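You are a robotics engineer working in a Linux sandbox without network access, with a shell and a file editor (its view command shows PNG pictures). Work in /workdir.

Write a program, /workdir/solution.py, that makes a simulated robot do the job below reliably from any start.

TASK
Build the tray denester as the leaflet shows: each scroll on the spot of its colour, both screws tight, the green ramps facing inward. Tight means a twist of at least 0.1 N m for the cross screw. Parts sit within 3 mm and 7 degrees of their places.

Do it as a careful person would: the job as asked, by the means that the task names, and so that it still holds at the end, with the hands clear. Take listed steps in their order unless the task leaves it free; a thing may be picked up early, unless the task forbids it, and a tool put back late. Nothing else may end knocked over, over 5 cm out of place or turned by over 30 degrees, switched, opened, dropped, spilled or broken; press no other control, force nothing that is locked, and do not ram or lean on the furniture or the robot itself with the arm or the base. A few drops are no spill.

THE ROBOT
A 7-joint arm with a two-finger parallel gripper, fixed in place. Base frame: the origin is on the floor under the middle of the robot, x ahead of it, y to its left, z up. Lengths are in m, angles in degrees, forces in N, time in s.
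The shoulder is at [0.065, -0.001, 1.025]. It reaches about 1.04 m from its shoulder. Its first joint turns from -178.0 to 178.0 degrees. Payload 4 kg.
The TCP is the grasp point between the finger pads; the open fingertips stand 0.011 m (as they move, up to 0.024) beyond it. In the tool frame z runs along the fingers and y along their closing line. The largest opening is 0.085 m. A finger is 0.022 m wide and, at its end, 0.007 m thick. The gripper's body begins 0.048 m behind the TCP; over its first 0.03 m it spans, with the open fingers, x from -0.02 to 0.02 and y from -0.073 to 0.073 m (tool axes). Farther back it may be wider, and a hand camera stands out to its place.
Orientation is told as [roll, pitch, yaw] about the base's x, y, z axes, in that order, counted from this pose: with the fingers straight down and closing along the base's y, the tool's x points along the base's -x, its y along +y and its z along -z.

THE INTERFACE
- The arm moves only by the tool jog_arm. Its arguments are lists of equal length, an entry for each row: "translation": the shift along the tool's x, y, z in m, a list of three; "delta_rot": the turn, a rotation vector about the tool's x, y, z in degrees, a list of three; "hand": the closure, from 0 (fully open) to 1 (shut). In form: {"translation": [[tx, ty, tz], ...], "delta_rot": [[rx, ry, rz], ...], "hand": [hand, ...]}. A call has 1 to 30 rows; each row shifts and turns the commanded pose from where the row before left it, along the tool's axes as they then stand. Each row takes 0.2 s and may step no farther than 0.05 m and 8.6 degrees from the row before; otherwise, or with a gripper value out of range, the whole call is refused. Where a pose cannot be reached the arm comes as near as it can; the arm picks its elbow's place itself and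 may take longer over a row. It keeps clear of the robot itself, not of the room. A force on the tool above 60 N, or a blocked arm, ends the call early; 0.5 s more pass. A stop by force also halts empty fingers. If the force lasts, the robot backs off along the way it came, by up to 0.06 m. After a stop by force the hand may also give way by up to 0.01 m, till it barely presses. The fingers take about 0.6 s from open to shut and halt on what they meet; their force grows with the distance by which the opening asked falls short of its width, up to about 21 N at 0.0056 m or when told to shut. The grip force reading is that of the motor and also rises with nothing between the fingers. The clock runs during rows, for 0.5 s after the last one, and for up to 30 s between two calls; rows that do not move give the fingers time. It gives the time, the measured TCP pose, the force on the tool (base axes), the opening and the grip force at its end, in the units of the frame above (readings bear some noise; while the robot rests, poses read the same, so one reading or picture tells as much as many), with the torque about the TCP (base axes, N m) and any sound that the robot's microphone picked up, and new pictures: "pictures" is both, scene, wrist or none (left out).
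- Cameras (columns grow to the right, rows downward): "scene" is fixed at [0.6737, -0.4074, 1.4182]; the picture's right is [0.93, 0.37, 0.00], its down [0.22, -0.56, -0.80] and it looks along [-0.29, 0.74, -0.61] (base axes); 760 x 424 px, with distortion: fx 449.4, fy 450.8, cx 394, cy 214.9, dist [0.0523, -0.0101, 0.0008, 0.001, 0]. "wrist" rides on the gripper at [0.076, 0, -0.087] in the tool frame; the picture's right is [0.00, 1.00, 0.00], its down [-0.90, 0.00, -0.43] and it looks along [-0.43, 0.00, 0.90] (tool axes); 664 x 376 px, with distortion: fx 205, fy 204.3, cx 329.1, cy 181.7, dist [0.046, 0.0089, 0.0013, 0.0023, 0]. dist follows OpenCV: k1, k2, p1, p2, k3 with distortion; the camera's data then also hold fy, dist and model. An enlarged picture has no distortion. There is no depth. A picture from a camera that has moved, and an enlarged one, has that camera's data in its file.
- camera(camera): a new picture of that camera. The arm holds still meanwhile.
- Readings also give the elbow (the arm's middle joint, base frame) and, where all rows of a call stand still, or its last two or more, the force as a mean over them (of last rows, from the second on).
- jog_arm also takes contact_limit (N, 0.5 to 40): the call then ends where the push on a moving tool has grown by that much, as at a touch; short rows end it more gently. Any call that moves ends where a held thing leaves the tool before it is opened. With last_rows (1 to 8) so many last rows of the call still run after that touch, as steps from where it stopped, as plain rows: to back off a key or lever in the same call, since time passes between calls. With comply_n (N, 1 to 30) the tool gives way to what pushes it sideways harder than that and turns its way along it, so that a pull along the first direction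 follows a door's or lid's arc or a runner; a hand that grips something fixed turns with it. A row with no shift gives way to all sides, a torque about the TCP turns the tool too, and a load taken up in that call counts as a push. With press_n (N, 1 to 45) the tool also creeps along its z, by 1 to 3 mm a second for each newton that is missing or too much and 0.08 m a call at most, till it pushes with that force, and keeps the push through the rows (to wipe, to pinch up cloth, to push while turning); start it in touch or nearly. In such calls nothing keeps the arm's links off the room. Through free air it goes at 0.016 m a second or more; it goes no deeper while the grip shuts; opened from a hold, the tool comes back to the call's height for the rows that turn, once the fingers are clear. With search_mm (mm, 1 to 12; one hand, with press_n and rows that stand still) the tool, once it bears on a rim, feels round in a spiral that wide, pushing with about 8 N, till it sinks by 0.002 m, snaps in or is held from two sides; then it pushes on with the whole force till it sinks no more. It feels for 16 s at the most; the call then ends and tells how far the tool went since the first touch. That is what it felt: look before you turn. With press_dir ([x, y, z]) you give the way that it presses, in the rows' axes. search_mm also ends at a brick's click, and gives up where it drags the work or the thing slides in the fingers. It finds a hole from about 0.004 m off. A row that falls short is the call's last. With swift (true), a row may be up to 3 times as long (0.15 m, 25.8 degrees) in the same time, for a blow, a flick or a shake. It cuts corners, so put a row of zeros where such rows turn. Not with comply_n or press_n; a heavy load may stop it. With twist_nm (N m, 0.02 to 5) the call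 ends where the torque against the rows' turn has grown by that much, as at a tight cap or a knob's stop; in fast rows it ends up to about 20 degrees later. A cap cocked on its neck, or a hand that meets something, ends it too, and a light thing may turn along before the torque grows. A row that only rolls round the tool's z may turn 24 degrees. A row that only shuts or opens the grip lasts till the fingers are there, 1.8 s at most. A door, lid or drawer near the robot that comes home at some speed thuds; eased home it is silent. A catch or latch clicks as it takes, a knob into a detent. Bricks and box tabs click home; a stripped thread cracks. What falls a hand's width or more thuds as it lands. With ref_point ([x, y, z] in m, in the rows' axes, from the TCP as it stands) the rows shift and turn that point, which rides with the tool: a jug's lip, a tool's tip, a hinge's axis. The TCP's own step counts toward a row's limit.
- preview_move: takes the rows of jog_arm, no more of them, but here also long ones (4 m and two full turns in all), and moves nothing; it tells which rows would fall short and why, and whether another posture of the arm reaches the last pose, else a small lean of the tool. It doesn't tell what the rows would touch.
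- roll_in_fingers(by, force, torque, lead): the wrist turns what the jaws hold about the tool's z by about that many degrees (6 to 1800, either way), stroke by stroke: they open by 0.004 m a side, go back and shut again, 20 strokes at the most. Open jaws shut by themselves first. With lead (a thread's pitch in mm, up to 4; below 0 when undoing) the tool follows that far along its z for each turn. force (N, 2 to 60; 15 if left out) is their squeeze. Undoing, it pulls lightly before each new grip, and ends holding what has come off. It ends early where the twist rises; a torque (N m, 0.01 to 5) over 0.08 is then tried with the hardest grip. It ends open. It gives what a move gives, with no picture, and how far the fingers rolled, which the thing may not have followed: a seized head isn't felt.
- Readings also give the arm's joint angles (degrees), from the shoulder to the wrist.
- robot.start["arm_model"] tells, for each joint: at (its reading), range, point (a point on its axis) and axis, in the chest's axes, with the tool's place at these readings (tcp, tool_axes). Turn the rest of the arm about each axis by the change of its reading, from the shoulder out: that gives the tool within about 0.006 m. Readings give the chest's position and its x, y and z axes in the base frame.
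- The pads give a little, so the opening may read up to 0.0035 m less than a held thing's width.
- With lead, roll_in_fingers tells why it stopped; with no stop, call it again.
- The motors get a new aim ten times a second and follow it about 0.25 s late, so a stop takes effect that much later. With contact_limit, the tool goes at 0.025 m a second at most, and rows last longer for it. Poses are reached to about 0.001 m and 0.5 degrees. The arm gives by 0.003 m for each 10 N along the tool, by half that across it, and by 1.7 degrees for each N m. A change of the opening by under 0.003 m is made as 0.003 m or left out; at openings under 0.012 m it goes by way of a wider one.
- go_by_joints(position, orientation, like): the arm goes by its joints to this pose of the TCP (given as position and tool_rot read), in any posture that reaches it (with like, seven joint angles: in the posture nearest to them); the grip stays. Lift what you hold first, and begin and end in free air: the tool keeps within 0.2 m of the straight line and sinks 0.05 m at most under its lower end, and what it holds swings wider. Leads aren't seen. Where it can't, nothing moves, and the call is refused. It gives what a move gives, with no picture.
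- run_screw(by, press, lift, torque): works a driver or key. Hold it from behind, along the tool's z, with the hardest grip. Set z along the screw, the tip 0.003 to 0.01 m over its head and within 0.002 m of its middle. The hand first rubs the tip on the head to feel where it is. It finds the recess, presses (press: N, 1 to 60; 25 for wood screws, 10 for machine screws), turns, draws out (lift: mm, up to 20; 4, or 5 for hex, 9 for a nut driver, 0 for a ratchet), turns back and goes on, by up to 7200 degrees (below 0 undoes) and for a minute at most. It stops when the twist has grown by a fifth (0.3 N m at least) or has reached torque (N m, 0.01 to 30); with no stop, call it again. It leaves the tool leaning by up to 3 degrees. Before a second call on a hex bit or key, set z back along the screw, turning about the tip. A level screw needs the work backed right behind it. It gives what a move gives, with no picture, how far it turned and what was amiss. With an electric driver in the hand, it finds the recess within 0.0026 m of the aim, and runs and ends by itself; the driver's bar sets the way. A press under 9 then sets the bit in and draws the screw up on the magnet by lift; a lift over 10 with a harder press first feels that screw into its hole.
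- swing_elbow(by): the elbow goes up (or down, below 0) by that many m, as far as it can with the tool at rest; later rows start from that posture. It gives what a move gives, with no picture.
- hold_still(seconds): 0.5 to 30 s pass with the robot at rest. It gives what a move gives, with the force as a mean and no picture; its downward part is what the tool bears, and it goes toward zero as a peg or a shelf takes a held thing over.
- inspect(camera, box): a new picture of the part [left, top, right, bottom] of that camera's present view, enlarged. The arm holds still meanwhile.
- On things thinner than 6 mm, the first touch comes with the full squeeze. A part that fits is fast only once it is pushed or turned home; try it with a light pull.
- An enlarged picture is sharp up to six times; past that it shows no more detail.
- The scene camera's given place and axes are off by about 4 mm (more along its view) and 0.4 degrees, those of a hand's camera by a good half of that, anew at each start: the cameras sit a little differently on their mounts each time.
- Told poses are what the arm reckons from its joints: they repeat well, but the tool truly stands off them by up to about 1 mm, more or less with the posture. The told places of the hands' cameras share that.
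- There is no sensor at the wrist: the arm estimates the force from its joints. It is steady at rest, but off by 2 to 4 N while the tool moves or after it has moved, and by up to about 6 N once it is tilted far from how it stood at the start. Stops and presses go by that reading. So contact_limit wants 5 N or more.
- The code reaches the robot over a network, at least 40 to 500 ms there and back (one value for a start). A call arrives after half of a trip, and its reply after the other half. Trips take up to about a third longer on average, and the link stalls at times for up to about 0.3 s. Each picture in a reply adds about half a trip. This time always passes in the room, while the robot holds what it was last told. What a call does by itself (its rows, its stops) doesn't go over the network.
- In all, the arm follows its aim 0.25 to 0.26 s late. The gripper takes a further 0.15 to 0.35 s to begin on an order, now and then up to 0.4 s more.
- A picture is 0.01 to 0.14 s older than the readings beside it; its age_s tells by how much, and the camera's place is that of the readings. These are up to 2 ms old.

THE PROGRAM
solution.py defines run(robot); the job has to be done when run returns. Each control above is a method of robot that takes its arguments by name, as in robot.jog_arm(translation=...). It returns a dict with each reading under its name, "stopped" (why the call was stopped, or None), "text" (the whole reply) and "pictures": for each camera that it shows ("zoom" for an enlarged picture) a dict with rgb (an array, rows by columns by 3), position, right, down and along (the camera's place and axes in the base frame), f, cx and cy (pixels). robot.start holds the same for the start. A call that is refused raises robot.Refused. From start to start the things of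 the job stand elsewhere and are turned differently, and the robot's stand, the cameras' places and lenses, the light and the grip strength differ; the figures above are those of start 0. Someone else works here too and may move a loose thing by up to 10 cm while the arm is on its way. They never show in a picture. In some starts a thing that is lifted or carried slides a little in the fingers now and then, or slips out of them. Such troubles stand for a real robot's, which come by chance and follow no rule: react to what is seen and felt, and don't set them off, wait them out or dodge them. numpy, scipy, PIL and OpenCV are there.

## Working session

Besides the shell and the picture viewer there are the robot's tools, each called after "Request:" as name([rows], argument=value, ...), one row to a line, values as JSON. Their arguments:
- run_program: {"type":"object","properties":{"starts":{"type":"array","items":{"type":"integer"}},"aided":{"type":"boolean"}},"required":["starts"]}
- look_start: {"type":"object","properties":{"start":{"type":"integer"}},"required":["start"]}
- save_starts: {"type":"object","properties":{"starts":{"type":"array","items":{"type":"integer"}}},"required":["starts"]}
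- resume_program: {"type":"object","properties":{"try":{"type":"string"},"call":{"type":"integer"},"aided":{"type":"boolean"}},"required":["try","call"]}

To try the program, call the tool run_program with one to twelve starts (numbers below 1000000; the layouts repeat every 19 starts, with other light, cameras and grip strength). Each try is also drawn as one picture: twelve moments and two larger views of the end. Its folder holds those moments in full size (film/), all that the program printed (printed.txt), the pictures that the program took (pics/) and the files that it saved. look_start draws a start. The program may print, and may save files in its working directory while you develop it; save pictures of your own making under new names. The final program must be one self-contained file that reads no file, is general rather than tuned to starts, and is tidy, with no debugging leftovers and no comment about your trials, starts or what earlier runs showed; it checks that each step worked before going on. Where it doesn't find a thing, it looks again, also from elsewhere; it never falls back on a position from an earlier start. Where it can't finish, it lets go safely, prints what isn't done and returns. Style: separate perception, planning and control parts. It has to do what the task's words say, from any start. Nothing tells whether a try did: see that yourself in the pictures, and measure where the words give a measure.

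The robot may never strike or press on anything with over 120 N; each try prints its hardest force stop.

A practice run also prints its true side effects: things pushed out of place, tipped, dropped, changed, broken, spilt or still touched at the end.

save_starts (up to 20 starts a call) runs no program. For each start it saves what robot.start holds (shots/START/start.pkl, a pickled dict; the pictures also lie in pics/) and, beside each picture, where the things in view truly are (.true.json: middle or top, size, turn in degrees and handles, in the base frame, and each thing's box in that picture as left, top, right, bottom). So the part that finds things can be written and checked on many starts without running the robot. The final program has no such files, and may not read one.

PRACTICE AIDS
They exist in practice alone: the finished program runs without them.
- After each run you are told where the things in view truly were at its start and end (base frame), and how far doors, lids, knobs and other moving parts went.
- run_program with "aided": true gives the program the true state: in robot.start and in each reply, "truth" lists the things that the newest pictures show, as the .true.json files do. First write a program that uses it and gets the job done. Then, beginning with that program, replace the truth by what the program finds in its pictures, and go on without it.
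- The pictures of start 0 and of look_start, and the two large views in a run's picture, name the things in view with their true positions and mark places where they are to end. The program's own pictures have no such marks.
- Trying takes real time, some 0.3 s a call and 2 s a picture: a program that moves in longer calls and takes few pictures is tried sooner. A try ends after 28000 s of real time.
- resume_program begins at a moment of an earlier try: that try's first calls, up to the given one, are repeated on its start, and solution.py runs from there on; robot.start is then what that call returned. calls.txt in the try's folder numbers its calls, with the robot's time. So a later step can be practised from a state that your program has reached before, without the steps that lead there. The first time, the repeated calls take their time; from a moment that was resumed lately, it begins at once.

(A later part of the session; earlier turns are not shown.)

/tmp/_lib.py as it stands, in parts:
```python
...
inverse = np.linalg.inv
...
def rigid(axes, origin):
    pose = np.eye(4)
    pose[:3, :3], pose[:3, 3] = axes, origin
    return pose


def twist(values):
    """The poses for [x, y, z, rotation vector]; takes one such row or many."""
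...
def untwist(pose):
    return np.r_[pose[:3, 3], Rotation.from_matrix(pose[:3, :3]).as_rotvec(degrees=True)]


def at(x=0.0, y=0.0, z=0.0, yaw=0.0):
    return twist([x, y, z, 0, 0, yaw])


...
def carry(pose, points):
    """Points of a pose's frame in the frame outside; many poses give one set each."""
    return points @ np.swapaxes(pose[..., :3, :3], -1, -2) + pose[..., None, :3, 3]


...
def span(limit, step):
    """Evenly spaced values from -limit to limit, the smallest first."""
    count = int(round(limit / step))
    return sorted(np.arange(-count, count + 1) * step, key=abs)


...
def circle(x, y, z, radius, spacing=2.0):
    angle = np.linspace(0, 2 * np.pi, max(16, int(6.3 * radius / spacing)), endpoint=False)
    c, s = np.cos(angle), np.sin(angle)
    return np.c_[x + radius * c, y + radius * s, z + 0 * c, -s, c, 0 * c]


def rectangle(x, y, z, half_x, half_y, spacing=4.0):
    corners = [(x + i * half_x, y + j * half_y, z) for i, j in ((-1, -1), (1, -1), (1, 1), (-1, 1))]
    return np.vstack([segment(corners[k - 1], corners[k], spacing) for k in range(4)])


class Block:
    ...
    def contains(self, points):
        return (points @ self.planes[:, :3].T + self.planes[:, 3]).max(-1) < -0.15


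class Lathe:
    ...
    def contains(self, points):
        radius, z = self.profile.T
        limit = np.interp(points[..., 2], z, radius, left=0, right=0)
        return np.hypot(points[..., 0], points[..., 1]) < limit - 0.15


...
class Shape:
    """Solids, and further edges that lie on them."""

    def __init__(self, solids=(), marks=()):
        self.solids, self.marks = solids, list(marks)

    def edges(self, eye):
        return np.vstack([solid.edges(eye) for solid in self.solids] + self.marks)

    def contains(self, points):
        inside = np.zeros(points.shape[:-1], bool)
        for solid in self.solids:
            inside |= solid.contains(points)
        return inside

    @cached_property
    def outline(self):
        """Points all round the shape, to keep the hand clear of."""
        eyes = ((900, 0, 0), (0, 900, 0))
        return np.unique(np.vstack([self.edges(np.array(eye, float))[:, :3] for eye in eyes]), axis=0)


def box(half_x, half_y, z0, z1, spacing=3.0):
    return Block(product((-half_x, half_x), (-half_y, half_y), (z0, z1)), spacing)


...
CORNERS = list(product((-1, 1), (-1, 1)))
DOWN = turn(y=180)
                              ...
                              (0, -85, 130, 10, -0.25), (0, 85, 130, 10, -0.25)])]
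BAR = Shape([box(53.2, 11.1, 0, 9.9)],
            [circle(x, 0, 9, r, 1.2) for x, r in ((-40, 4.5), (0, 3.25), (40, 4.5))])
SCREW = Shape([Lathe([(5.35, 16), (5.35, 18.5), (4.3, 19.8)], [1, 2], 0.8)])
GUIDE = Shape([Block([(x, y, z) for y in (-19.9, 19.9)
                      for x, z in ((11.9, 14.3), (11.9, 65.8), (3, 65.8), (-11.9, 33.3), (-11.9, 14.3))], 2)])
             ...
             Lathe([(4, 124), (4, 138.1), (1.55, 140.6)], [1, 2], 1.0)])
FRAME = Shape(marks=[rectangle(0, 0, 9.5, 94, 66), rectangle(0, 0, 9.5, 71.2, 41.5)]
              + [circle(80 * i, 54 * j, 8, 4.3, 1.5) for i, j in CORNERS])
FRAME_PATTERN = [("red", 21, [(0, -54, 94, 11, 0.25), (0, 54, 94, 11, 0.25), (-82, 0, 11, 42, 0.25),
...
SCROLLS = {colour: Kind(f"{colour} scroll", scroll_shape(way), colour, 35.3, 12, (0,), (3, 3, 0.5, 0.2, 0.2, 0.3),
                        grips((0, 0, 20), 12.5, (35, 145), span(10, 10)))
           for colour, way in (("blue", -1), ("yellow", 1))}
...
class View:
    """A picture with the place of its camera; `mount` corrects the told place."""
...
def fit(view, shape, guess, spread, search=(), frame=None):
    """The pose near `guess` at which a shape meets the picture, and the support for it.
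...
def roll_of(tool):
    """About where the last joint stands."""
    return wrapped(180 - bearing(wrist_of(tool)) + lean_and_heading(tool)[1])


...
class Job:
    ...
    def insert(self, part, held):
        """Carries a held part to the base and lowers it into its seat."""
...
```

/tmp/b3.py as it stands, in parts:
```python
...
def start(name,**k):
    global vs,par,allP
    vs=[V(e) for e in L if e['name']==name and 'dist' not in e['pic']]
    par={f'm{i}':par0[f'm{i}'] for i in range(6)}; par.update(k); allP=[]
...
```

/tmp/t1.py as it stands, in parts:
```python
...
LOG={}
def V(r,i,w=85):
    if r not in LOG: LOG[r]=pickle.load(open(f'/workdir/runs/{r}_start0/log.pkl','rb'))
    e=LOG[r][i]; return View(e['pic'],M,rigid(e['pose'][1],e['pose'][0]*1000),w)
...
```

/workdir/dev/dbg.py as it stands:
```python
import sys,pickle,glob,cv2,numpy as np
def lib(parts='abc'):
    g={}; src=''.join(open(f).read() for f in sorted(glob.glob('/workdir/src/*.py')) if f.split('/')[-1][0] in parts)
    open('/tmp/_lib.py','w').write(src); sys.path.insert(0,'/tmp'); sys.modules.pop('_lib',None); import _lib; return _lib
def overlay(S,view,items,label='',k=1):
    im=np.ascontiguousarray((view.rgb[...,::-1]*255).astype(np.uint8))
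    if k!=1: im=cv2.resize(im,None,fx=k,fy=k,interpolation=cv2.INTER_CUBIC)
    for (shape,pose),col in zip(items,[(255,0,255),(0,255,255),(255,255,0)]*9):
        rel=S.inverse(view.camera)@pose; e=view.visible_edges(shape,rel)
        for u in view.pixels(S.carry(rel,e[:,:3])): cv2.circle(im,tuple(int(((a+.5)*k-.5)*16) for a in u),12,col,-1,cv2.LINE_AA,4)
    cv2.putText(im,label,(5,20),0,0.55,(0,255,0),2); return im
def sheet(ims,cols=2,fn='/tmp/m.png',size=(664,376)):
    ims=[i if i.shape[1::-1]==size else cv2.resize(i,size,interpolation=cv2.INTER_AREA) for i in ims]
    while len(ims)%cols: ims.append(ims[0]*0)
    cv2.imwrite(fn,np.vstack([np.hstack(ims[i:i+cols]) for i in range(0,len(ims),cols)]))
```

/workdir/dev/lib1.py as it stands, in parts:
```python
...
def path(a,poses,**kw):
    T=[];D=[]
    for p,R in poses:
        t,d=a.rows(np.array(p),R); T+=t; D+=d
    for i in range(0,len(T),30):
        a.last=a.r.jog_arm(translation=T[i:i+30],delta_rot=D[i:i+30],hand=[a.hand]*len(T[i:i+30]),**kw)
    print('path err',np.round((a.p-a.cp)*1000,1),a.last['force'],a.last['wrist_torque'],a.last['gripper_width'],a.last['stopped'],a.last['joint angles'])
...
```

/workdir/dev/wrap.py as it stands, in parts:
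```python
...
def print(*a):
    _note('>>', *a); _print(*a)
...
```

```bash
cd /workdir; cat > dev/ov.py <<'E'
import sys,glob; sys.path.insert(0,'/workdir/dev')
from dbg import *
S=lib('abcdef')
def load(run): return pickle.load(open(glob.glob(f'/workdir/runs/{run}*')[0]+'/log.pkl','rb'))
def shape(n): return S.SCROLLS[n.lower()].shape if n in('BLUE','YELLOW') else getattr(S,n)
def view(e):
    p=dict(e['pic']); p['rgb']=cv2.imdecode(p['jpg'],1); v=S.View(p)
    if e['fits']: f=e['fits'][0]; v.camera,v.tool,v.opening=f[4],f[5],f[6]
    return v
if __name__=='__main__':
    L=load(sys.argv[1]); ims=[]
    for i in sys.argv[3:]:
        e=L[int(i.rstrip('r'))]; v=view(e); f=max(e['fits'],key=lambda f:f[2]) if e['fits'] and i[-1]!='r' else None
        ims.append(overlay(S,v,[(shape(f[0]),f[1])] if f else [],i+(' %.2f'%f[2] if f else '')))
    c=int(sys.argv[2]); sheet(ims,c,size={1:(664,376),2:(664,376),3:(560,317)}.get(c,(440,249)))
E
grep -E 'fit|>>|base|STOP' runs/021_start0/log.txt | cut -c1-200 | head -90; tail -45 runs/021_start0/log.txt | cut -c1-200
```

```text
2 t7  travel<find_base [477.0, 402.4, 981.6] [0.1, 0.1, -135.9] w85.3 F [0.3, -0.1, 1.2] j3,7 29.6 12.4   
3 t8 swing_elbow lift_elbow<travel<find_base [477.0, 402.4, 981.9] [0.1, 0.1, -135.9] w85.3 F [0.4, 0.3, 1.7] j3,7 20.5 8.7   
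5 t14  travel<find_base [516.2, 413.1, 920.1] [0.0, -0.1, -45.4] w85.3 F [0.5, 0.4, 1.0] j3,7 -2.2 91.5   
7 t19  travel<find_base [467.0, 412.3, 920.0] [-0.3, -0.1, -135.0] w85.3 F [-0.8, 1.8, 0.9] j3,7 17.7 8.4   
9 t24  travel<find_base [467.3, 463.4, 920.0] [-0.1, 0.1, 135.2] w85.3 F [-1.0, 1.1, 1.4] j3,7 38.5 -77.0   
10 t26 swing_elbow lift_elbow<travel<find_base [467.6, 463.5, 920.2] [0.0, 0.1, 135.2] w85.3 F [0.2, 1.1, 0.5] j3,7 21.6 -84.0   
   fit calibrate BASE pic 4 sup 0.85 d [3.3, -6.0, -6.8, -0.1, -0.0, -0.3] at [490.1, 431.5, 763.2]
   fit calibrate BASE pic 4 sup 0.75 d [-0.5, -3.1, -6.7, 0.4, -0.1, -0.2] at [489.5, 436.2, 763.3]
   fit calibrate BASE pic 4 sup 0.80 d [2.3, 0.8, -7.0, -0.2, -0.1, -0.2] at [494.2, 436.9, 763.0]
16 t35  feel<feel_post [447.2, 389.0, 828.8] [0.0, 0.0, 134.7] w0.0 F [0.8, 1.8, 3.0] j3,7 20.1 -77.2 STOP stopped in row 6: the force on the tool changed by as much as was asked; the commanded pose n
   fit sight BOARD pic 6 sup 0.84 d [3.5, -4.3, 0.2, -0.0, -0.0, -0.9] at [202.7, 561.6, 740.0]
   fit look_at BLUE pic 7 sup 0.92 d [1.2, 0.1, -0.2, -0.0, -0.0, -0.0] at [249.1, 466.2, 759.7]
   fit look_at_held BLUE pic 8 sup 0.85 d [-0.5, -0.7, -0.1, -0.2, 0.0, 0.0] at [566.3, 450.3, 797.4]
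   fit look_at_held BLUE pic 8 sup 0.85 d [-0.5, -0.7, 0.0, -0.2, 0.1, 0.0] at [566.3, 450.3, 797.3]
37 t81  open_to<fit_part [565.4, 452.0, 803.0] [-0.4, 0.1, -10.1] w44.6 F [-1.5, 1.1, 1.3] j3,7 -19.9 120.4   
   fit look_at BLUE pic 9 sup 0.89 d [-0.2, 0.1, -0.3, -0.3, -0.2, 3.9] at [565.7, 451.1, 769.5]
   fit sight BOARD pic 10 sup 0.89 d [1.9, -6.6, -0.2, -0.0, 0.0, 0.0] at [202.4, 561.5, 739.8]
   fit look_at YELLOW pic 11 sup 0.92 d [1.3, 0.1, 0.1, -0.0, 0.0, -0.0] at [202.1, 512.6, 759.9]
   fit look_at_held YELLOW pic 12 sup 0.79 d [-0.0, -0.8, -0.7, 0.0, -0.1, -0.0] at [509.0, 508.1, 796.9]
   fit look_at_held YELLOW pic 12 sup 0.68 d [-0.4, -0.6, -0.3, -0.1, -5.4, -0.0] at [511.0, 508.0, 796.6]
57 t123  open_to<fit_part [509.7, 508.4, 802.1] [-0.1, 0.2, -10.5] w44.6 F [1.1, 0.3, 1.2] j3,7 -16.9 114.5   
   fit look_at YELLOW pic 13 sup 0.92 d [0.2, 0.1, 0.1, -0.0, -0.3, 3.8] at [509.6, 507.6, 769.9]
   fit sight BOARD pic 14 sup 0.94 d [-2.1, -6.4, -0.1, -0.0, 0.0, -0.0] at [202.4, 561.5, 739.8]
   fit look_at YELLOW pic 15 sup 0.93 d [1.4, -0.3, 0.1, -0.0, 0.0, -0.0] at [155.1, 558.8, 759.8]
   fit look_at_held YELLOW pic 16 sup 0.80 d [-0.7, -0.0, -0.2, 0.1, -0.1, -0.0] at [476.2, 361.3, 795.7]
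   fit look_at_held YELLOW pic 16 sup 0.80 d [-0.7, -0.0, -0.2, 0.1, -0.2, -0.0] at [476.2, 361.3, 795.7]
76 t164  open_to<fit_part [474.2, 361.4, 802.3] [0.2, -0.3, -10.0] w44.6 F [0.4, 0.9, 1.2] j3,7 -19.3 115.0   
   fit look_at YELLOW pic 17 sup 0.91 d [0.4, 0.2, 0.2, 0.2, -0.4, 3.8] at [475.4, 360.6, 770.0]
   fit sight BOARD pic 18 sup 0.97 d [-4.0, -4.1, 0.3, -0.0, 0.0, -0.0] at [202.6, 561.4, 740.0]
   fit sight BOARD pic 18 sup 0.16 d [-1.2, 10.4, 0.1, -0.0, -0.0, 2.8] at [198.5, 673.3, 739.9]
   fit look_at BLUE pic 19 sup 0.92 d [1.0, -0.8, -0.2, -0.1, -0.0, -0.0] at [107.9, 605.2, 759.8]
   fit look_at_held BLUE pic 20 sup 0.83 d [-0.6, -1.0, 0.2, 0.1, -0.2, 0.0] at [417.8, 415.6, 795.3]
   fit look_at_held BLUE pic 20 sup 0.83 d [-0.6, -1.0, 0.1, 0.2, -0.3, 0.0] at [417.8, 415.5, 795.3]
96 t205  open_to<fit_part [418.1, 418.2, 802.3] [-0.2, -0.1, -10.0] w44.6 F [0.2, 1.5, 0.6] j3,7 -20.6 105.9   
   fit look_at BLUE pic 21 sup 0.88 d [0.2, 0.1, -0.2, -0.1, -0.1, 3.9] at [418.8, 417.4, 769.6]
   fit sight BOARD pic 23 sup 0.90 d [0.8, -2.7, -0.9, 0.0, 0.0, 0.8] at [618.5, 138.8, 738.9]
   fit sight BOARD pic 23 sup 0.09 d [-11.8, -14.3, -0.0, 0.0, -0.0, 4.5] at [764.6, 82.3, 739.8]
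   fit look_at BAR pic 24 sup 1.00 d [-0.1, -1.2, 0.5, 0.0, 0.0, 0.0] at [547.0, 170.0, 766.4]
   fit look_at_held BAR pic 25 sup 0.79 d [-0.6, -0.4, -1.4, -0.0, -1.3, -0.0] at [537.6, 478.1, 834.1]
   fit look_at_held BAR pic 25 sup 0.91 d [-2.7, -0.4, -0.8, -0.0, -0.1, 0.1] at [538.9, 476.7, 833.5]
117 t250  open_to<fit_part [536.7, 480.7, 823.2] [-0.4, 0.1, -44.9] w31.3 F [-0.6, -0.3, 0.2] j3,7 -19.6 82.6   
   fit look_at BAR pic 26 sup 1.00 d [0.2, 0.3, 0.4, -0.1, 0.2, 0.1] at [538.0, 479.3, 805.2]
   fit sight BOARD pic 27 sup 0.98 d [0.4, -4.4, -0.4, 0.0, -0.0, -0.0] at [618.4, 138.7, 738.5]
   fit look_at BAR pic 28 sup 1.00 d [0.2, -0.3, 0.6, 0.0, 0.1, 0.1] at [634.3, 62.7, 766.1]
   fit look_at_held BAR pic 29 sup 0.79 d [-0.7, 0.3, -1.4, -0.0, -1.5, 0.2] at [447.9, 389.0, 833.7]
   fit look_at_held BAR pic 29 sup 0.91 d [-2.7, 0.2, -1.2, 0.0, 0.1, 0.2] at [449.1, 387.7, 833.5]
136 t291  feel<insert [445.2, 390.5, 826.1] [0.1, 0.2, -44.9] w22.0 F [0.7, 0.7, 2.5] j3,7 -18.7 77.6 STOP stopped in row 7: the force on the tool changed by as much as was asked; the commanded pose n
137 t293  open_to<fit_part [445.3, 390.6, 826.0] [0.1, 0.2, -44.9] w31.7 F [0.9, 1.0, 2.0] j3,7 -18.7 77.6   
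   fit look_at BAR pic 30 sup 0.99 d [-0.2, -0.1, 0.5, -0.0, 0.3, 0.2] at [446.5, 389.2, 805.3]
   fit sight BOARD pic 31 sup 0.99 d [-1.4, -6.6, 0.2, 0.0, 0.0, -0.0] at [618.3, 138.7, 738.7]
   fit look_at SCREW pic 32 sup 0.90 d [0.1, -1.6, 0.0, -0.0, 0.0, -0.0] at [581.8, 237.5, 759.7]
   fit look_at_held SCREW pic 33 sup 0.67 d [0.3, 0.9, 0.9, -0.3, -1.0, -0.0] at [538.3, 478.8, 829.0]
   fit look_at_held SCREW pic 33 sup 0.86 d [-8.5, 0.6, 7.7, -0.2, 5.9, 0.0] at [534.0, 475.1, 822.3]
   fit look_at_held SCREW pic 34 sup 0.88 d [-0.6, 0.3, 0.7, -0.2, 1.6, -0.1] at [536.2, 477.9, 822.9]
   fit look_at_held SCREW pic 34 sup 0.87 d [-4.2, 0.1, 5.8, -0.1, 1.3, -0.0] at [533.0, 475.2, 818.2]
   fit look_at_held SCREW pic 35 sup 0.90 d [-0.5, 0.0, 0.1, -0.0, 0.3, -0.0] at [534.9, 476.6, 811.5]
   fit look_at_held SCREW pic 35 sup 0.90 d [-0.5, 0.0, 0.1, -0.0, 0.3, -0.0] at [534.9, 476.6, 811.5]
   fit look_at_held SCREW pic 36 sup 0.85 d [-0.0, -0.1, 0.2, 0.0, 0.3, 0.0] at [535.7, 475.5, 812.8]
   fit look_at_held SCREW pic 36 sup 0.85 d [1.3, 0.0, -2.8, 0.0, 2.6, 0.0] at [537.9, 477.5, 815.3]
   fit look_at_held SCREW pic 37 sup 0.83 d [-0.0, -0.1, 0.0, 0.1, -0.1, 0.0] at [533.7, 475.6, 813.3]
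   fit look_at_held SCREW pic 37 sup 0.85 d [3.6, 0.1, -7.2, -0.0, 3.7, -0.0] at [538.8, 480.2, 819.5]
   fit look_at_held SCREW pic 38 sup 0.89 d [0.0, 0.3, 0.4, -0.2, -0.1, -0.1] at [533.8, 476.3, 812.1]
   fit look_at_held SCREW pic 38 sup 0.89 d [-4.9, -0.1, 8.6, -0.0, -2.3, 0.0] at [528.4, 471.5, 805.0]
>> Not finished: the cross screw doesn't go into its seat
base [492.158, 434.164, 769.8, 0.0, -0.0, -45.219] mount [3.354, 1.243, -6.59, -0.288, 0.001, -0.034]
149 t315  open_to<grasp [581.6, 237.9, 800.4] [-0.2, -0.2, -140.9] w10.8 F [0.0, 1.8, 3.1] j3,7 1.7 16.1   
150 t317  move<rise [581.7, 237.5, 832.3] [-0.2, -0.2, -140.9] w10.8 F [-0.2, 1.3, 0.1] j3,7 1.7 16.0   
151 t322  travel<insert [537.5, 479.9, 870.6] [-0.4, -0.1, -134.9] w10.8 F [0.8, 0.7, 0.7] j3,7 0.0 0.4   
   fit look_at_held SCREW pic 33 sup 0.67 d [0.3, 0.9, 0.9, -0.3, -1.0, -0.0] at [538.3, 478.8, 829.0]
   fit look_at_held SCREW pic 33 sup 0.86 d [-8.5, 0.6, 7.7, -0.2, 5.9, 0.0] at [534.0, 475.1, 822.3]
153 t325  move<settle [544.5, 487.2, 866.3] [-0.4, -6.1, -135.0] w10.8 F [0.6, 0.1, 0.5] j3,7 9.7 0.2   
154 t327  feel<insert [545.5, 488.0, 853.7] [-0.4, -5.8, -135.0] w10.8 F [0.9, 0.5, 7.1] j3,7 9.6 0.9   
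155 t329  move<insert [542.7, 486.5, 871.1] [-0.2, -6.2, -135.0] w10.8 F [0.5, 1.2, -0.2] j3,7 18.7 0.2   
   fit look_at_held SCREW pic 34 sup 0.88 d [-0.6, 0.3, 0.7, -0.2, 1.6, -0.1] at [536.2, 477.9, 822.9]
   fit look_at_held SCREW pic 34 sup 0.87 d [-4.2, 0.1, 5.8, -0.1, 1.3, -0.0] at [533.0, 475.2, 818.2]
157 t331  move<settle [542.7, 486.5, 871.0] [-0.2, -6.2, -135.0] w10.8 F [0.5, 1.2, -0.1] j3,7 18.7 0.2   
158 t332  move<settle [542.6, 486.3, 869.7] [-0.4, -6.3, -134.5] w10.8 F [-0.4, 0.8, 0.6] j3,7 18.7 0.8   
159 t334  move<settle [542.4, 485.1, 868.2] [-0.4, -6.5, -135.0] w10.4 F [0.4, 1.2, 0.1] j3,7 20.4 0.4   
160 t336  feel<insert [542.7, 486.8, 853.9] [-0.6, -6.8, -134.9] w10.4 F [-0.7, 2.6, 0.4] j3,7 28.3 0.3   
161 t338  move<insert [542.2, 485.5, 859.6] [-0.7, -6.8, -134.9] w10.4 F [-0.7, 2.5, -1.2] j3,7 29.0 0.6   
   fit look_at_held SCREW pic 35 sup 0.90 d [-0.5, 0.0, 0.1, -0.0, 0.3, -0.0] at [534.9, 476.6, 811.5]
   fit look_at_held SCREW pic 35 sup 0.90 d [-0.5, 0.0, 0.1, -0.0, 0.3, -0.0] at [534.9, 476.6, 811.5]
163 t340  move<settle [542.3, 485.3, 860.6] [-0.8, -6.8, -135.0] w10.4 F [-0.4, 2.4, -1.0] j3,7 29.0 0.9   
164 t341  move<settle [542.4, 485.6, 861.0] [-0.7, -6.8, -134.9] w10.4 F [-0.2, 2.5, -0.8] j3,7 29.0 0.9   
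165 t342  move<settle [542.3, 485.5, 862.2] [-0.7, -6.7, -134.9] w10.4 F [0.4, 2.8, -0.5] j3,7 29.0 1.0   
166 t343  feel<insert [542.7, 485.4, 856.2] [-0.6, -6.9, -134.9] w10.4 F [1.6, 2.5, 1.7] j3,7 34.2 0.7   
167 t345  move<insert [543.0, 484.3, 861.2] [-0.6, -6.8, -134.9] w10.4 F [0.7, 2.9, -0.5] j3,7 34.1 0.6   
   fit look_at_held SCREW pic 36 sup 0.85 d [-0.0, -0.1, 0.2, 0.0, 0.3, 0.0] at [535.7, 475.5, 812.8]
   fit look_at_held SCREW pic 36 sup 0.85 d [1.3, 0.0, -2.8, 0.0, 2.6, 0.0] at [537.9, 477.5, 815.3]
169 t346  move<settle [542.1, 484.8, 861.4] [-0.6, -6.9, -134.9] w10.4 F [0.7, 2.0, -1.3] j3,7 34.1 0.6   
170 t348  move<settle [542.1, 484.7, 862.2] [-0.6, -6.9, -134.9] w10.4 F [0.6, 2.2, -1.4] j3,7 34.1 0.5   
171 t349  move<settle [542.1, 484.7, 862.3] [-0.6, -6.9, -134.9] w10.4 F [0.6, 2.3, -1.4] j3,7 34.1 0.5   
172 t350  feel<insert [541.3, 485.0, 856.9] [-0.6, -7.1, -134.9] w10.4 F [1.3, 1.7, -0.9] j3,7 34.1 1.4   
173 t352  move<insert [541.3, 484.5, 861.7] [-0.6, -7.0, -134.9] w10.4 F [1.9, 1.2, 1.1] j3,7 37.3 1.1   
   fit look_at_held SCREW pic 37 sup 0.83 d [-0.0, -0.1, 0.0, 0.1, -0.1, 0.0] at [533.7, 475.6, 813.3]
   fit look_at_held SCREW pic 37 sup 0.85 d [3.6, 0.1, -7.2, -0.0, 3.7, -0.0] at [538.8, 480.2, 819.5]
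175 t354  move<settle [541.3, 484.5, 861.7] [-0.6, -7.0, -134.9] w10.4 F [1.9, 1.1, 1.2] j3,7 37.2 1.1   
176 t355  move<settle [541.2, 484.6, 863.4] [-0.6, -6.9, -134.9] w10.4 F [1.3, 1.2, 0.8] j3,7 37.2 1.1   
177 t356  move<settle [541.2, 484.6, 863.1] [-0.6, -7.0, -134.9] w10.4 F [1.4, 1.1, 0.7] j3,7 37.2 1.1   
178 t358  feel<insert [540.9, 485.6, 855.4] [-0.3, -7.2, -134.8] w10.4 F [1.3, 1.7, 2.2] j3,7 43.3 0.6   
179 t359  move<insert [541.1, 485.6, 860.9] [-0.5, -7.0, -134.8] w10.4 F [0.8, 1.1, 0.9] j3,7 43.2 0.6   
   fit look_at_held SCREW pic 38 sup 0.89 d [0.0, 0.3, 0.4, -0.2, -0.1, -0.1] at [533.8, 476.3, 812.1]
   fit look_at_held SCREW pic 38 sup 0.89 d [-4.9, -0.1, 8.6, -0.0, -2.3, 0.0] at [528.4, 471.5, 805.0]
181 t361  move<settle [540.9, 485.4, 862.2] [-0.5, -7.0, -134.8] w10.4 F [0.8, 1.6, 0.6] j3,7 43.2 0.5   
182 t363  move<settle [541.4, 484.6, 862.9] [-0.5, -7.0, -134.8] w10.4 F [0.2, 1.8, 0.8] j3,7 43.2 0.6   
183 t364  move<settle [541.1, 484.4, 863.9] [-0.5, -7.0, -134.8] w10.4 F [0.8, 1.7, 0.7] j3,7 43.2 0.6   
184 t366  feel<insert [542.2, 485.0, 856.4] [-0.3, -7.1, -134.8] w10.4 F [1.7, 2.6, 1.3] j3,7 46.3 0.5   
185 t367  move<insert [542.4, 484.1, 861.6] [-0.5, -7.0, -134.8] w10.4 F [1.0, 2.6, -0.9] j3,7 46.1 0.6   
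>> Not finished: the cross screw doesn't go into its seat
base [492.158, 434.164, 769.8, 0.0, -0.0, -45.219] mount [3.354, 1.243, -6.59, -0.288, 0.001, -0.034]
```

```bash
cd /workdir; grep -n -A22 'pic 24 ' runs/021_start0/log.txt | cut -c1-170; python dev/ov.py 021 2 24 25 33 33r 8 26
```

```text
107:   fit look_at BAR pic 24 sup 1.00 d [-0.1, -1.2, 0.5, 0.0, 0.0, 0.0] at [547.0, 170.0, 766.4]
108-106 t226  move<settle [547.8, 170.2, 823.8] [0.0, 0.2, 129.1] w34.9 F [-0.9, 1.1, 2.2] j3,7 17.4 -57.9   
109-107 t228  move<settle [546.5, 169.7, 823.1] [-0.2, -0.3, 128.6] w34.9 F [0.3, 1.0, 1.7] j3,7 17.1 -57.7   
110-108 t228  move<settle [546.8, 170.2, 823.0] [0.3, 0.0, 128.9] w34.9 F [2.4, 0.7, 0.8] j3,7 17.4 -58.0   
111-109 t232  feel<grasp [547.0, 170.7, 787.5] [-0.3, 0.1, 128.9] w34.9 F [1.4, 1.4, 2.3] j3,7 16.2 -56.9   
112-110 t233  open_to<grasp [547.0, 170.8, 787.9] [-0.3, 0.1, 128.9] w22.0 F [1.6, 1.5, 2.3] j3,7 16.2 -56.9   
113-111 t235  move<rise [547.1, 170.2, 819.2] [-0.3, 0.1, 128.9] w22.0 F [1.0, 0.8, 0.8] j3,7 17.2 -57.8   
114-112 t240  travel<insert [542.3, 330.4, 953.9] [0.1, -0.2, -134.5] w22.0 F [0.3, 0.6, 0.7] j3,7 -4.7 9.1   
115-113 t245  travel<insert [537.5, 478.2, 854.2] [-0.5, 0.1, -45.4] w22.0 F [1.6, 1.5, 1.4] j3,7 -19.7 82.8   
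116-   fit look_at_held BAR pic 25 sup 0.79 d [-0.6, -0.4, -1.4, -0.0, -1.3, -0.0] at [537.6, 478.1, 834.1]
117-   fit look_at_held BAR pic 25 sup 0.91 d [-2.7, -0.4, -0.8, -0.0, -0.1, 0.1] at [538.9, 476.7, 833.5]
118-115 t247  move<settle [536.0, 480.8, 842.4] [-0.3, 0.5, -44.9] w22.0 F [0.2, 0.8, 0.9] j3,7 -20.0 83.1   
119-116 t249  feel<insert [536.5, 480.8, 825.6] [-0.4, 0.1, -44.9] w22.0 F [-2.1, -0.7, 4.6] j3,7 -19.6 82.7   
120-117 t250  open_to<fit_part [536.7, 480.7, 823.2] [-0.4, 0.1, -44.9] w31.3 F [-0.6, -0.3, 0.2] j3,7 -19.6 82.6   
121-118 t252  move<rise [536.3, 480.2, 879.1] [-0.3, 0.1, -44.9] w31.3 F [-0.5, -0.4, 0.9] j3,7 -19.9 83.6   
122-   fit look_at BAR pic 26 sup 1.00 d [0.2, 0.3, 0.4, -0.1, 0.2, 0.1] at [538.0, 479.3, 805.2]
123-120 t255  open_to<pick [536.3, 480.0, 878.6] [-0.4, 0.1, -44.9] w35.3 F [-0.6, -0.4, 0.8] j3,7 -19.9 83.6   
124-121 t260  travel<locate [593.1, 132.2, 981.2] [-0.2, 0.1, -166.3] w35.3 F [1.0, 0.3, 1.3] j3,7 3.3 1.4   
125-   fit sight BOARD pic 27 sup 0.98 d [0.4, -4.4, -0.4, 0.0, -0.0, -0.0] at [618.4, 138.7, 738.5]
126-123 t265  travel<pick [634.4, 63.0, 856.2] [0.0, 0.2, 128.8] w35.3 F [1.1, 2.3, 0.8] j3,7 17.0 -47.9   
127-   fit look_at BAR pic 28 sup 1.00 d [0.2, -0.3, 0.6, 0.0, 0.1, 0.1] at [634.3, 62.7, 766.1]
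128-125 t267  move<settle [634.7, 62.9, 823.5] [0.0, 0.2, 128.7] w35.3 F [1.4, 2.7, 2.7] j3,7 16.4 -47.3   
129-126 t268  move<settle [634.5, 62.9, 823.6] [-0.1, -0.3, 129.3] w35.3 F [1.0, 3.0, 1.2] j3,7 16.0 -46.5   
```

View /tmp/m.png

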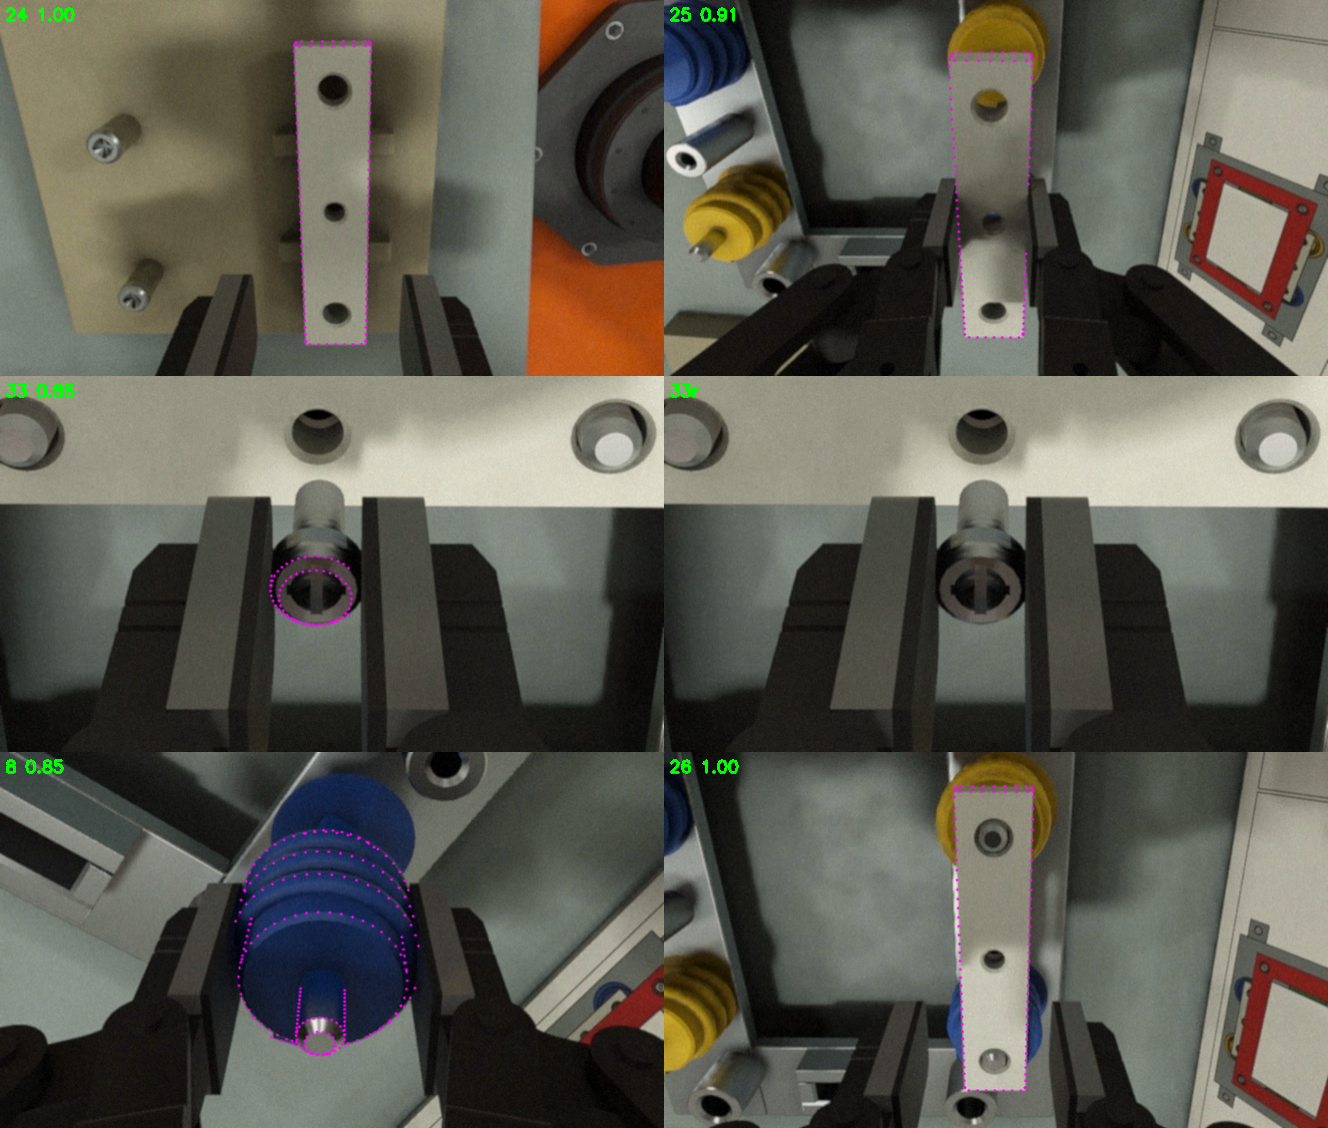

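```bash
cd /workdir; python - <<'E'
s=open('src/a_geometry.py').read()
s=s.replace('''    """Solids, and further edges that lie on them."""

    def __init__(self, solids=(), marks=()):
        self.solids, self.marks = solids, list(marks)
''','''    """Solids, further edges that lie on them, and upright holes, each as (x, y, z of its rim, radius)."""

    def __init__(self, solids=(), marks=(), holes=()):
        self.solids, self.holes = solids, holes
        self.marks = list(marks) + [circle(*hole, 1.2) for hole in holes]
''')
s=s.replace('''            inside |= solid.contains(points)
        return inside
''','''            inside |= solid.contains(points)
        for x, y, _, radius in self.holes:
            inside &= np.hypot(points[..., 0] - x, points[..., 1] - y) > radius + 1.5
        return inside
''')
open('src/a_geometry.py','w').write(s)
s=open('src/b_kit.py').read()
s=s.replace('''BAR = Shape([box(53.2, 11.1, 0, 9.9)],
            [circle(x, 0, 9, r, 1.2) for x, r in ((-40, 4.5), (0, 3.25), (40, 4.5))])''','''BAR = Shape([box(53.2, 11.1, 0, 9.9)], holes=[(-40, 0, 9, 4.5), (0, 0, 9, 3.25), (40, 0, 9, 4.5)])''')
s=s.replace('''FRAME = Shape(marks=[rectangle(0, 0, 9.5, 94, 66), rectangle(0, 0, 9.5, 71.2, 41.5)]
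              + [circle(80 * i, 54 * j, 8, 4.3, 1.5) for i, j in CORNERS])''','''FRAME = Shape(marks=[rectangle(0, 0, 9.5, 94, 66), rectangle(0, 0, 9.5, 71.2, 41.5)],
              holes=[(80 * i, 54 * j, 8, 4.3) for i, j in CORNERS])''')
open('src/b_kit.py','w').write(s)
E
cat > /tmp/t4.py <<'E'
import sys; sys.path.insert(0,'/workdir/dev')
from ov import *
from _lib import *
L=load('021')
ims=[]
for i in (24,25,26,28,29):
    e=L[i]; v=view(e); g=e['fits'][0][3]
    for M in (None,twist([3.16,.49,-6.79,-.44,.03,0])):
        if M is not None: v.camera=v.told@M
        p,s=fit(v,BAR,g,(3,3,3,1,3,1),(span(4,1),[0],span(3,1),[0],span(2,1),[0]))
        print(i,np.round(untwist(inverse(v.tool)@p@DOWN),2),round(s,2),np.round(p[:3,3],1))
    ims.append(overlay(S,v,[(BAR,p)]))
sheet(ims[:2])
E
python /tmp/t4.py; python - <<'E'
import sys; sys.path.insert(0,'/tmp')
from t1 import *
for i in (20,21,22,25,26,27):
    v=V('005',i,22 if i%5 else 36); p,s=fit(v,BAR,v.tool@at(z=21)@DOWN,(3,3,3,1,3,1),(span(4,1),[0],span(3,1),[0],span(2,1),[0])); print(i,np.round(untwist(inverse(v.tool)@p@DOWN),2),round(s,2))
E
```

```text
24 [-6.7000e-01  9.8000e-01  8.8770e+01 -2.3000e-01  2.0000e-02  1.7976e+02] 0.99 [547.1 169.9 766.8]
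24 [-4.1000e-01  8.8000e-01  8.8760e+01 -5.3000e-01  3.0000e-02  1.7977e+02] 0.99 [547.4 169.7 766.8]
25 [-2.0000e+00  1.4000e-01  2.0530e+01  2.1000e-01 -6.3000e-01 -1.7983e+02] 0.95 [538.9 476.8 833.7]
25 [-1.5400e+00 -1.0000e-02  2.0480e+01  4.6000e-01 -6.5000e-01 -1.7981e+02] 0.96 [538.4 477.  833.7]
26 [-1.980e+00  9.400e-01  7.414e+01 -2.200e-01 -2.000e-02  2.000e-01] 0.85 [538.  479.3 805. ]
26 [-1.69  0.83 74.17 -0.22 -0.26  0.22] 0.85 [537.7 479.4 804.9]
28 [1.4000e-01 3.5000e-01 8.9200e+01 4.0000e-02 6.0000e-02 1.7995e+02] 0.99 [634.4  62.4 767. ]
28 [ 4.0000e-01  2.5000e-01  8.9220e+01 -3.0000e-01  7.0000e-02  1.7996e+02] 0.99 [634.6  62.3 767. ]
29 [-2.3600e+00  4.0000e-02  2.1030e+01  4.2000e-01  1.9000e-01 -1.7985e+02] 0.93 [449.1 387.7 833.4]
29 [-1.9000e+00 -1.1000e-01  2.0970e+01  6.6000e-01  1.7000e-01 -1.7982e+02] 0.93 [448.7 387.9 833.4]
20 [-7.700e-01 -1.900e-01  2.096e+01 -2.000e-02 -1.800e-01  2.700e-01] 1.0
21 [-0.3   0.2  21.46 -0.05 -0.25  0.31] 0.88
22 [-1.17 -0.17 20.59 -0.04 -0.28  0.34] 0.95
25 [-0.28 -0.46 20.82 -0.04  0.09  0.08] 1.0
26 [-8.500e-01  2.200e-01  2.204e+01  1.000e-02 -3.800e-01  4.000e-02] 0.91
27 [ 0.04 -0.08 20.85 -0.03  0.1   0.16] 0.98
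```

```bash
cd /workdir; cat > /tmp/t4.py <<'E'
import sys; sys.path.insert(0,'/workdir/dev')
from ov import *
from _lib import *
np.set_printoptions(suppress=True,precision=2)
L=load('021')
for i in (7,8,24,25,26,28,29,32,33):
    f=L[i]['fits'][0]; print(i,untwist(inverse(f[5])@f[7]))
sys.path.insert(0,'/tmp')
from t1 import V,LOG
for i in (3,4,5,6):
    v=V('017',i,40); print(i,LOG['017'][i]['name'],LOG['017'][i]['q'][6]); p,s=fit(v,GUIDE,v.tool@inverse(at(5,0,58)@DOWN),(3,3,3,1,3,1),(span(6,1),[0],span(6,1),[0],span(2,1),[0])); print(i,untwist(inverse(v.tool)@p@DOWN),round(s,2))
E
python /tmp/t4.py; grep -n -B1 -A3 'fit look_at SCREW pic 32' runs/021_start0/log.txt | cut -c1-170;  sed -n '/^def run/,$p' runs/017_start0/solution.py
```

```text
7 [ 74.89  -0.82 -85.64 -19.97 -20.    88.47]
8 [ 74.89  -0.46 -85.33 -20.06 -20.04  88.5 ]
24 [ 76.45  -0.01 -85.73 -19.95 -20.03  88.45]
25 [ 74.54   0.01 -85.67 -20.04 -20.06  88.5 ]
26 [ 74.18  -0.11 -85.47 -19.97 -20.08  88.49]
28 [ 77.11  -0.09 -85.73 -19.97 -19.98  88.51]
29 [ 74.29   0.03 -85.88 -19.96 -20.    88.53]
32 [ 75.57   1.   -85.8  -19.99 -19.9   88.52]
33 [ 75.72   1.3  -85.94 -19.97 -20.    88.44]
3 guide_pre 106.5
3 [ 3.83 -0.38 56.1  -0.02  0.25  0.  ] 0.81
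4 guide_held 108.2
4 [ 3.82 -0.1  57.52 -0.31  0.35  0.01] 0.8
5 guide2_over -88.4
5 [ 6.57  0.19 57.05  0.18  1.21  0.1 ] 0.74
6 guide2_in -87.7
6 [ 6.2   0.14 57.05  0.37  0.18  0.1 ] 0.72
147-143 t306  travel<pick [583.6, 239.0, 870.3] [0.2, 0.0, -141.4] w23.8 F [1.2, 1.5, 0.2] j3,7 2.4 15.3   
148:   fit look_at SCREW pic 32 sup 0.90 d [0.1, -1.6, 0.0, -0.0, 0.0, -0.0] at [581.8, 237.5, 759.7]
149-145 t308  move<settle [582.1, 237.3, 836.7] [0.2, 0.1, -141.4] w23.8 F [0.2, 0.4, 1.0] j3,7 2.2 15.4   
150-146 t309  move<settle [581.8, 236.9, 836.1] [-0.2, 0.2, -140.9] w23.8 F [0.4, 1.5, 0.5] j3,7 1.8 16.3   
151-147 t310  move<settle [581.6, 238.0, 836.1] [0.3, 0.1, -141.4] w23.8 F [0.5, 0.9, -0.2] j3,7 2.3 15.3   
def run(robot):
    a=Arm2(robot); a.hand=1
    put(a,'guide1',BASE(88,0,.832),BY,.052,.93)
    pick(a,'guide',B(25+5,35,.818),YB,.056,.93)
    a.go([.55,.3,.93],down(BY-90))
    put(a,'guide2',BASE(-85,0,.828),BY-180,.052,.93)
    a.go(BASE(-150,0,.96),down(BY-90))
    for u,(x,y) in zip((99,33,-33,-99),((80.2,54.1),(80.2,-54.1),(-80.2,54.1),(-80.2,-54.1))):
        a.go(A(u,35,.96),down(AY))
        pick(a,'rod',A(u,35,.862),AY,.03,.96)
        put(a,'rod',BASE(x,y,.892),BY,.03,.97,h=.035)
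    a.go(BASE(0,0,1.0)); a.zoom('top',BASE(0,0,.9),1.5); a.zoom('top',BASE(0,0,.85),4,'scene'); a.tp('guide')
    a.save()
```

```bash
cd /workdir; cat > /tmp/t4.py <<'E'
import sys; sys.path.insert(0,'/workdir/dev')
from ov import *
from _lib import *
np.set_printoptions(suppress=True,precision=2,linewidth=200)
L=load('021')
def tool(e): return rigid(Rotation.from_euler('xyz',e['tool_rot'],degrees=True).as_matrix(),1000*np.array(e['position']))@DOWN
for i,e in enumerate(L):
    if e['cam']=='wrist' and i<34:
        T=tool(e); print(i,T[:3,3].round(),round(roll_of(T)),np.array(e['pic']['position'])*1000-carry(T,np.array([[76,0,-87.]]))[0])
for s in range(19):
    d=pickle.load(open(f'shots/{s}/start.pkl','rb')); T=tool(d); print(s,np.array(d['pictures']['wrist']['position'])*1000-carry(T,np.array([[76,0,-87.]]))[0], np.array(d['arm_model']['tcp'])*1000+np.array(d['chest position'])*1000-T[:3,3])
E
python /tmp/t4.py
```

```text
1 [477. 402. 982.] 0 [ 0.64 -1.39 -1.33]
2 [516. 413. 920.] 92 [ 0.87 -1.32 -1.47]
3 [467. 412. 920.] 0 [ 0.53 -0.93 -1.57]
4 [468. 464. 920.] -94 [ 0.28 -0.85 -1.33]
6 [206. 511. 983.] 0 [ 0.89 -0.91 -1.53]
7 [248. 466. 863.] 102 [ 0.95 -1.   -1.36]
8 [566. 451. 831.] 128 [ 1.02 -0.65 -1.67]
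9 [566. 451. 856.] 128 [ 1.07 -0.9  -1.53]
10 [197. 538. 984.] 0 [ 0.63 -1.28 -1.56]
11 [202. 514. 862.] 95 [ 1.04 -0.95 -1.33]
12 [509. 509. 829.] 121 [ 0.92 -0.99 -1.16]
13 [509. 508. 854.] 121 [ 0.93 -1.09 -1.46]
14 [196. 538. 984.] 0 [ 0.76 -1.25 -1.67]
15 [155. 560. 862.] 90 [ 1.04 -1.3  -1.16]
16 [475. 362. 828.] 129 [ 1.25 -0.88 -1.5 ]
17 [474. 361. 856.] 129 [ 0.92 -1.05 -2.27]
18 [196. 539. 983.] 0 [ 1.   -1.38 -1.13]
19 [108. 606. 863.] 85 [ 0.89 -1.12 -1.47]
20 [417. 417. 828.] 120 [ 1.14 -1.02 -1.87]
21 [418. 418. 854.] 120 [ 1.14 -0.92 -1.37]
23 [596. 121. 984.] 0 [ 0.08 -0.79 -1.47]
24 [548. 170. 856.] -71 [ 0.29 -0.35 -1.26]
25 [538. 478. 854.] 90 [ 1.02 -1.04 -1.33]
26 [536. 480. 879.] 90 [ 1.2  -1.36 -1.53]
27 [593. 132. 981.] 0 [ 0.44 -0.77 -1.43]
28 [634.  63. 856.] -58 [ 0.77 -0.81 -1.26]
29 [448. 389. 854.] 90 [ 1.21 -1.2  -1.13]
30 [446. 391. 882.] 90 [ 0.84 -1.21 -1.76]
31 [593. 132. 982.] 0 [ 0.34 -0.95 -1.07]
32 [584. 239. 870.] 14 [ 0.29 -1.05 -1.2 ]
33 [538. 480. 871.] 0 [ 0.72 -1.11 -1.07]
0 [ 1.  -1.4 -1.6] [-0.2 -0.2  0. ]
1 [ 1.4  -0.17 -1.  ] [ 0.1 -0.1  0. ]
2 [ 0.85  1.23 -1.33] [-0.3  0.   0. ]
3 [ 0.75  0.7  -0.87] [ 0.2 -0.2  0.2]
4 [-0.2  0.9 -1. ] [-0.1  0.   0.1]
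5 [ 0.6  -1.38 -1.4 ] [-0.2 -0.1  0.3]
6 [ 0.5   0.88 -1.2 ] [ 0.  -0.3 -0.1]
7 [-0.7  0.4 -1.4] [-0.4 -0.2  0.2]
8 [ 0.8   0.39 -0.9 ] [-0.2 -0.2  0.1]
9 [ 0.4   1.37 -1.1 ] [ 0.1 -0.1  0.3]
10 [-0.4  -0.57 -1.  ] [ 0.1 -0.4 -0.2]
11 [ 1.2 -0.5 -1.3] [-0.1  0.1 -0.1]
12 [-0.05  1.07 -1.37] [0.2 0.1 0.1]
13 [-0.8  -0.05 -0.8 ] [-0.2  0.1 -0.1]
14 [ 0.7   0.97 -1.2 ] [ 0.1  0.  -0. ]
15 [-0.7  -0.53 -1.5 ] [-0.1 -0.2 -0.2]
16 [ 1.2  0.5 -1.4] [-0.3  0.2  0.1]
17 [ 1.2  -0.38 -1.5 ] [ 0.   0.1 -0.2]
18 [ 1.2  0.3 -1.2] [ 0.2 -0.2  0.1]
```

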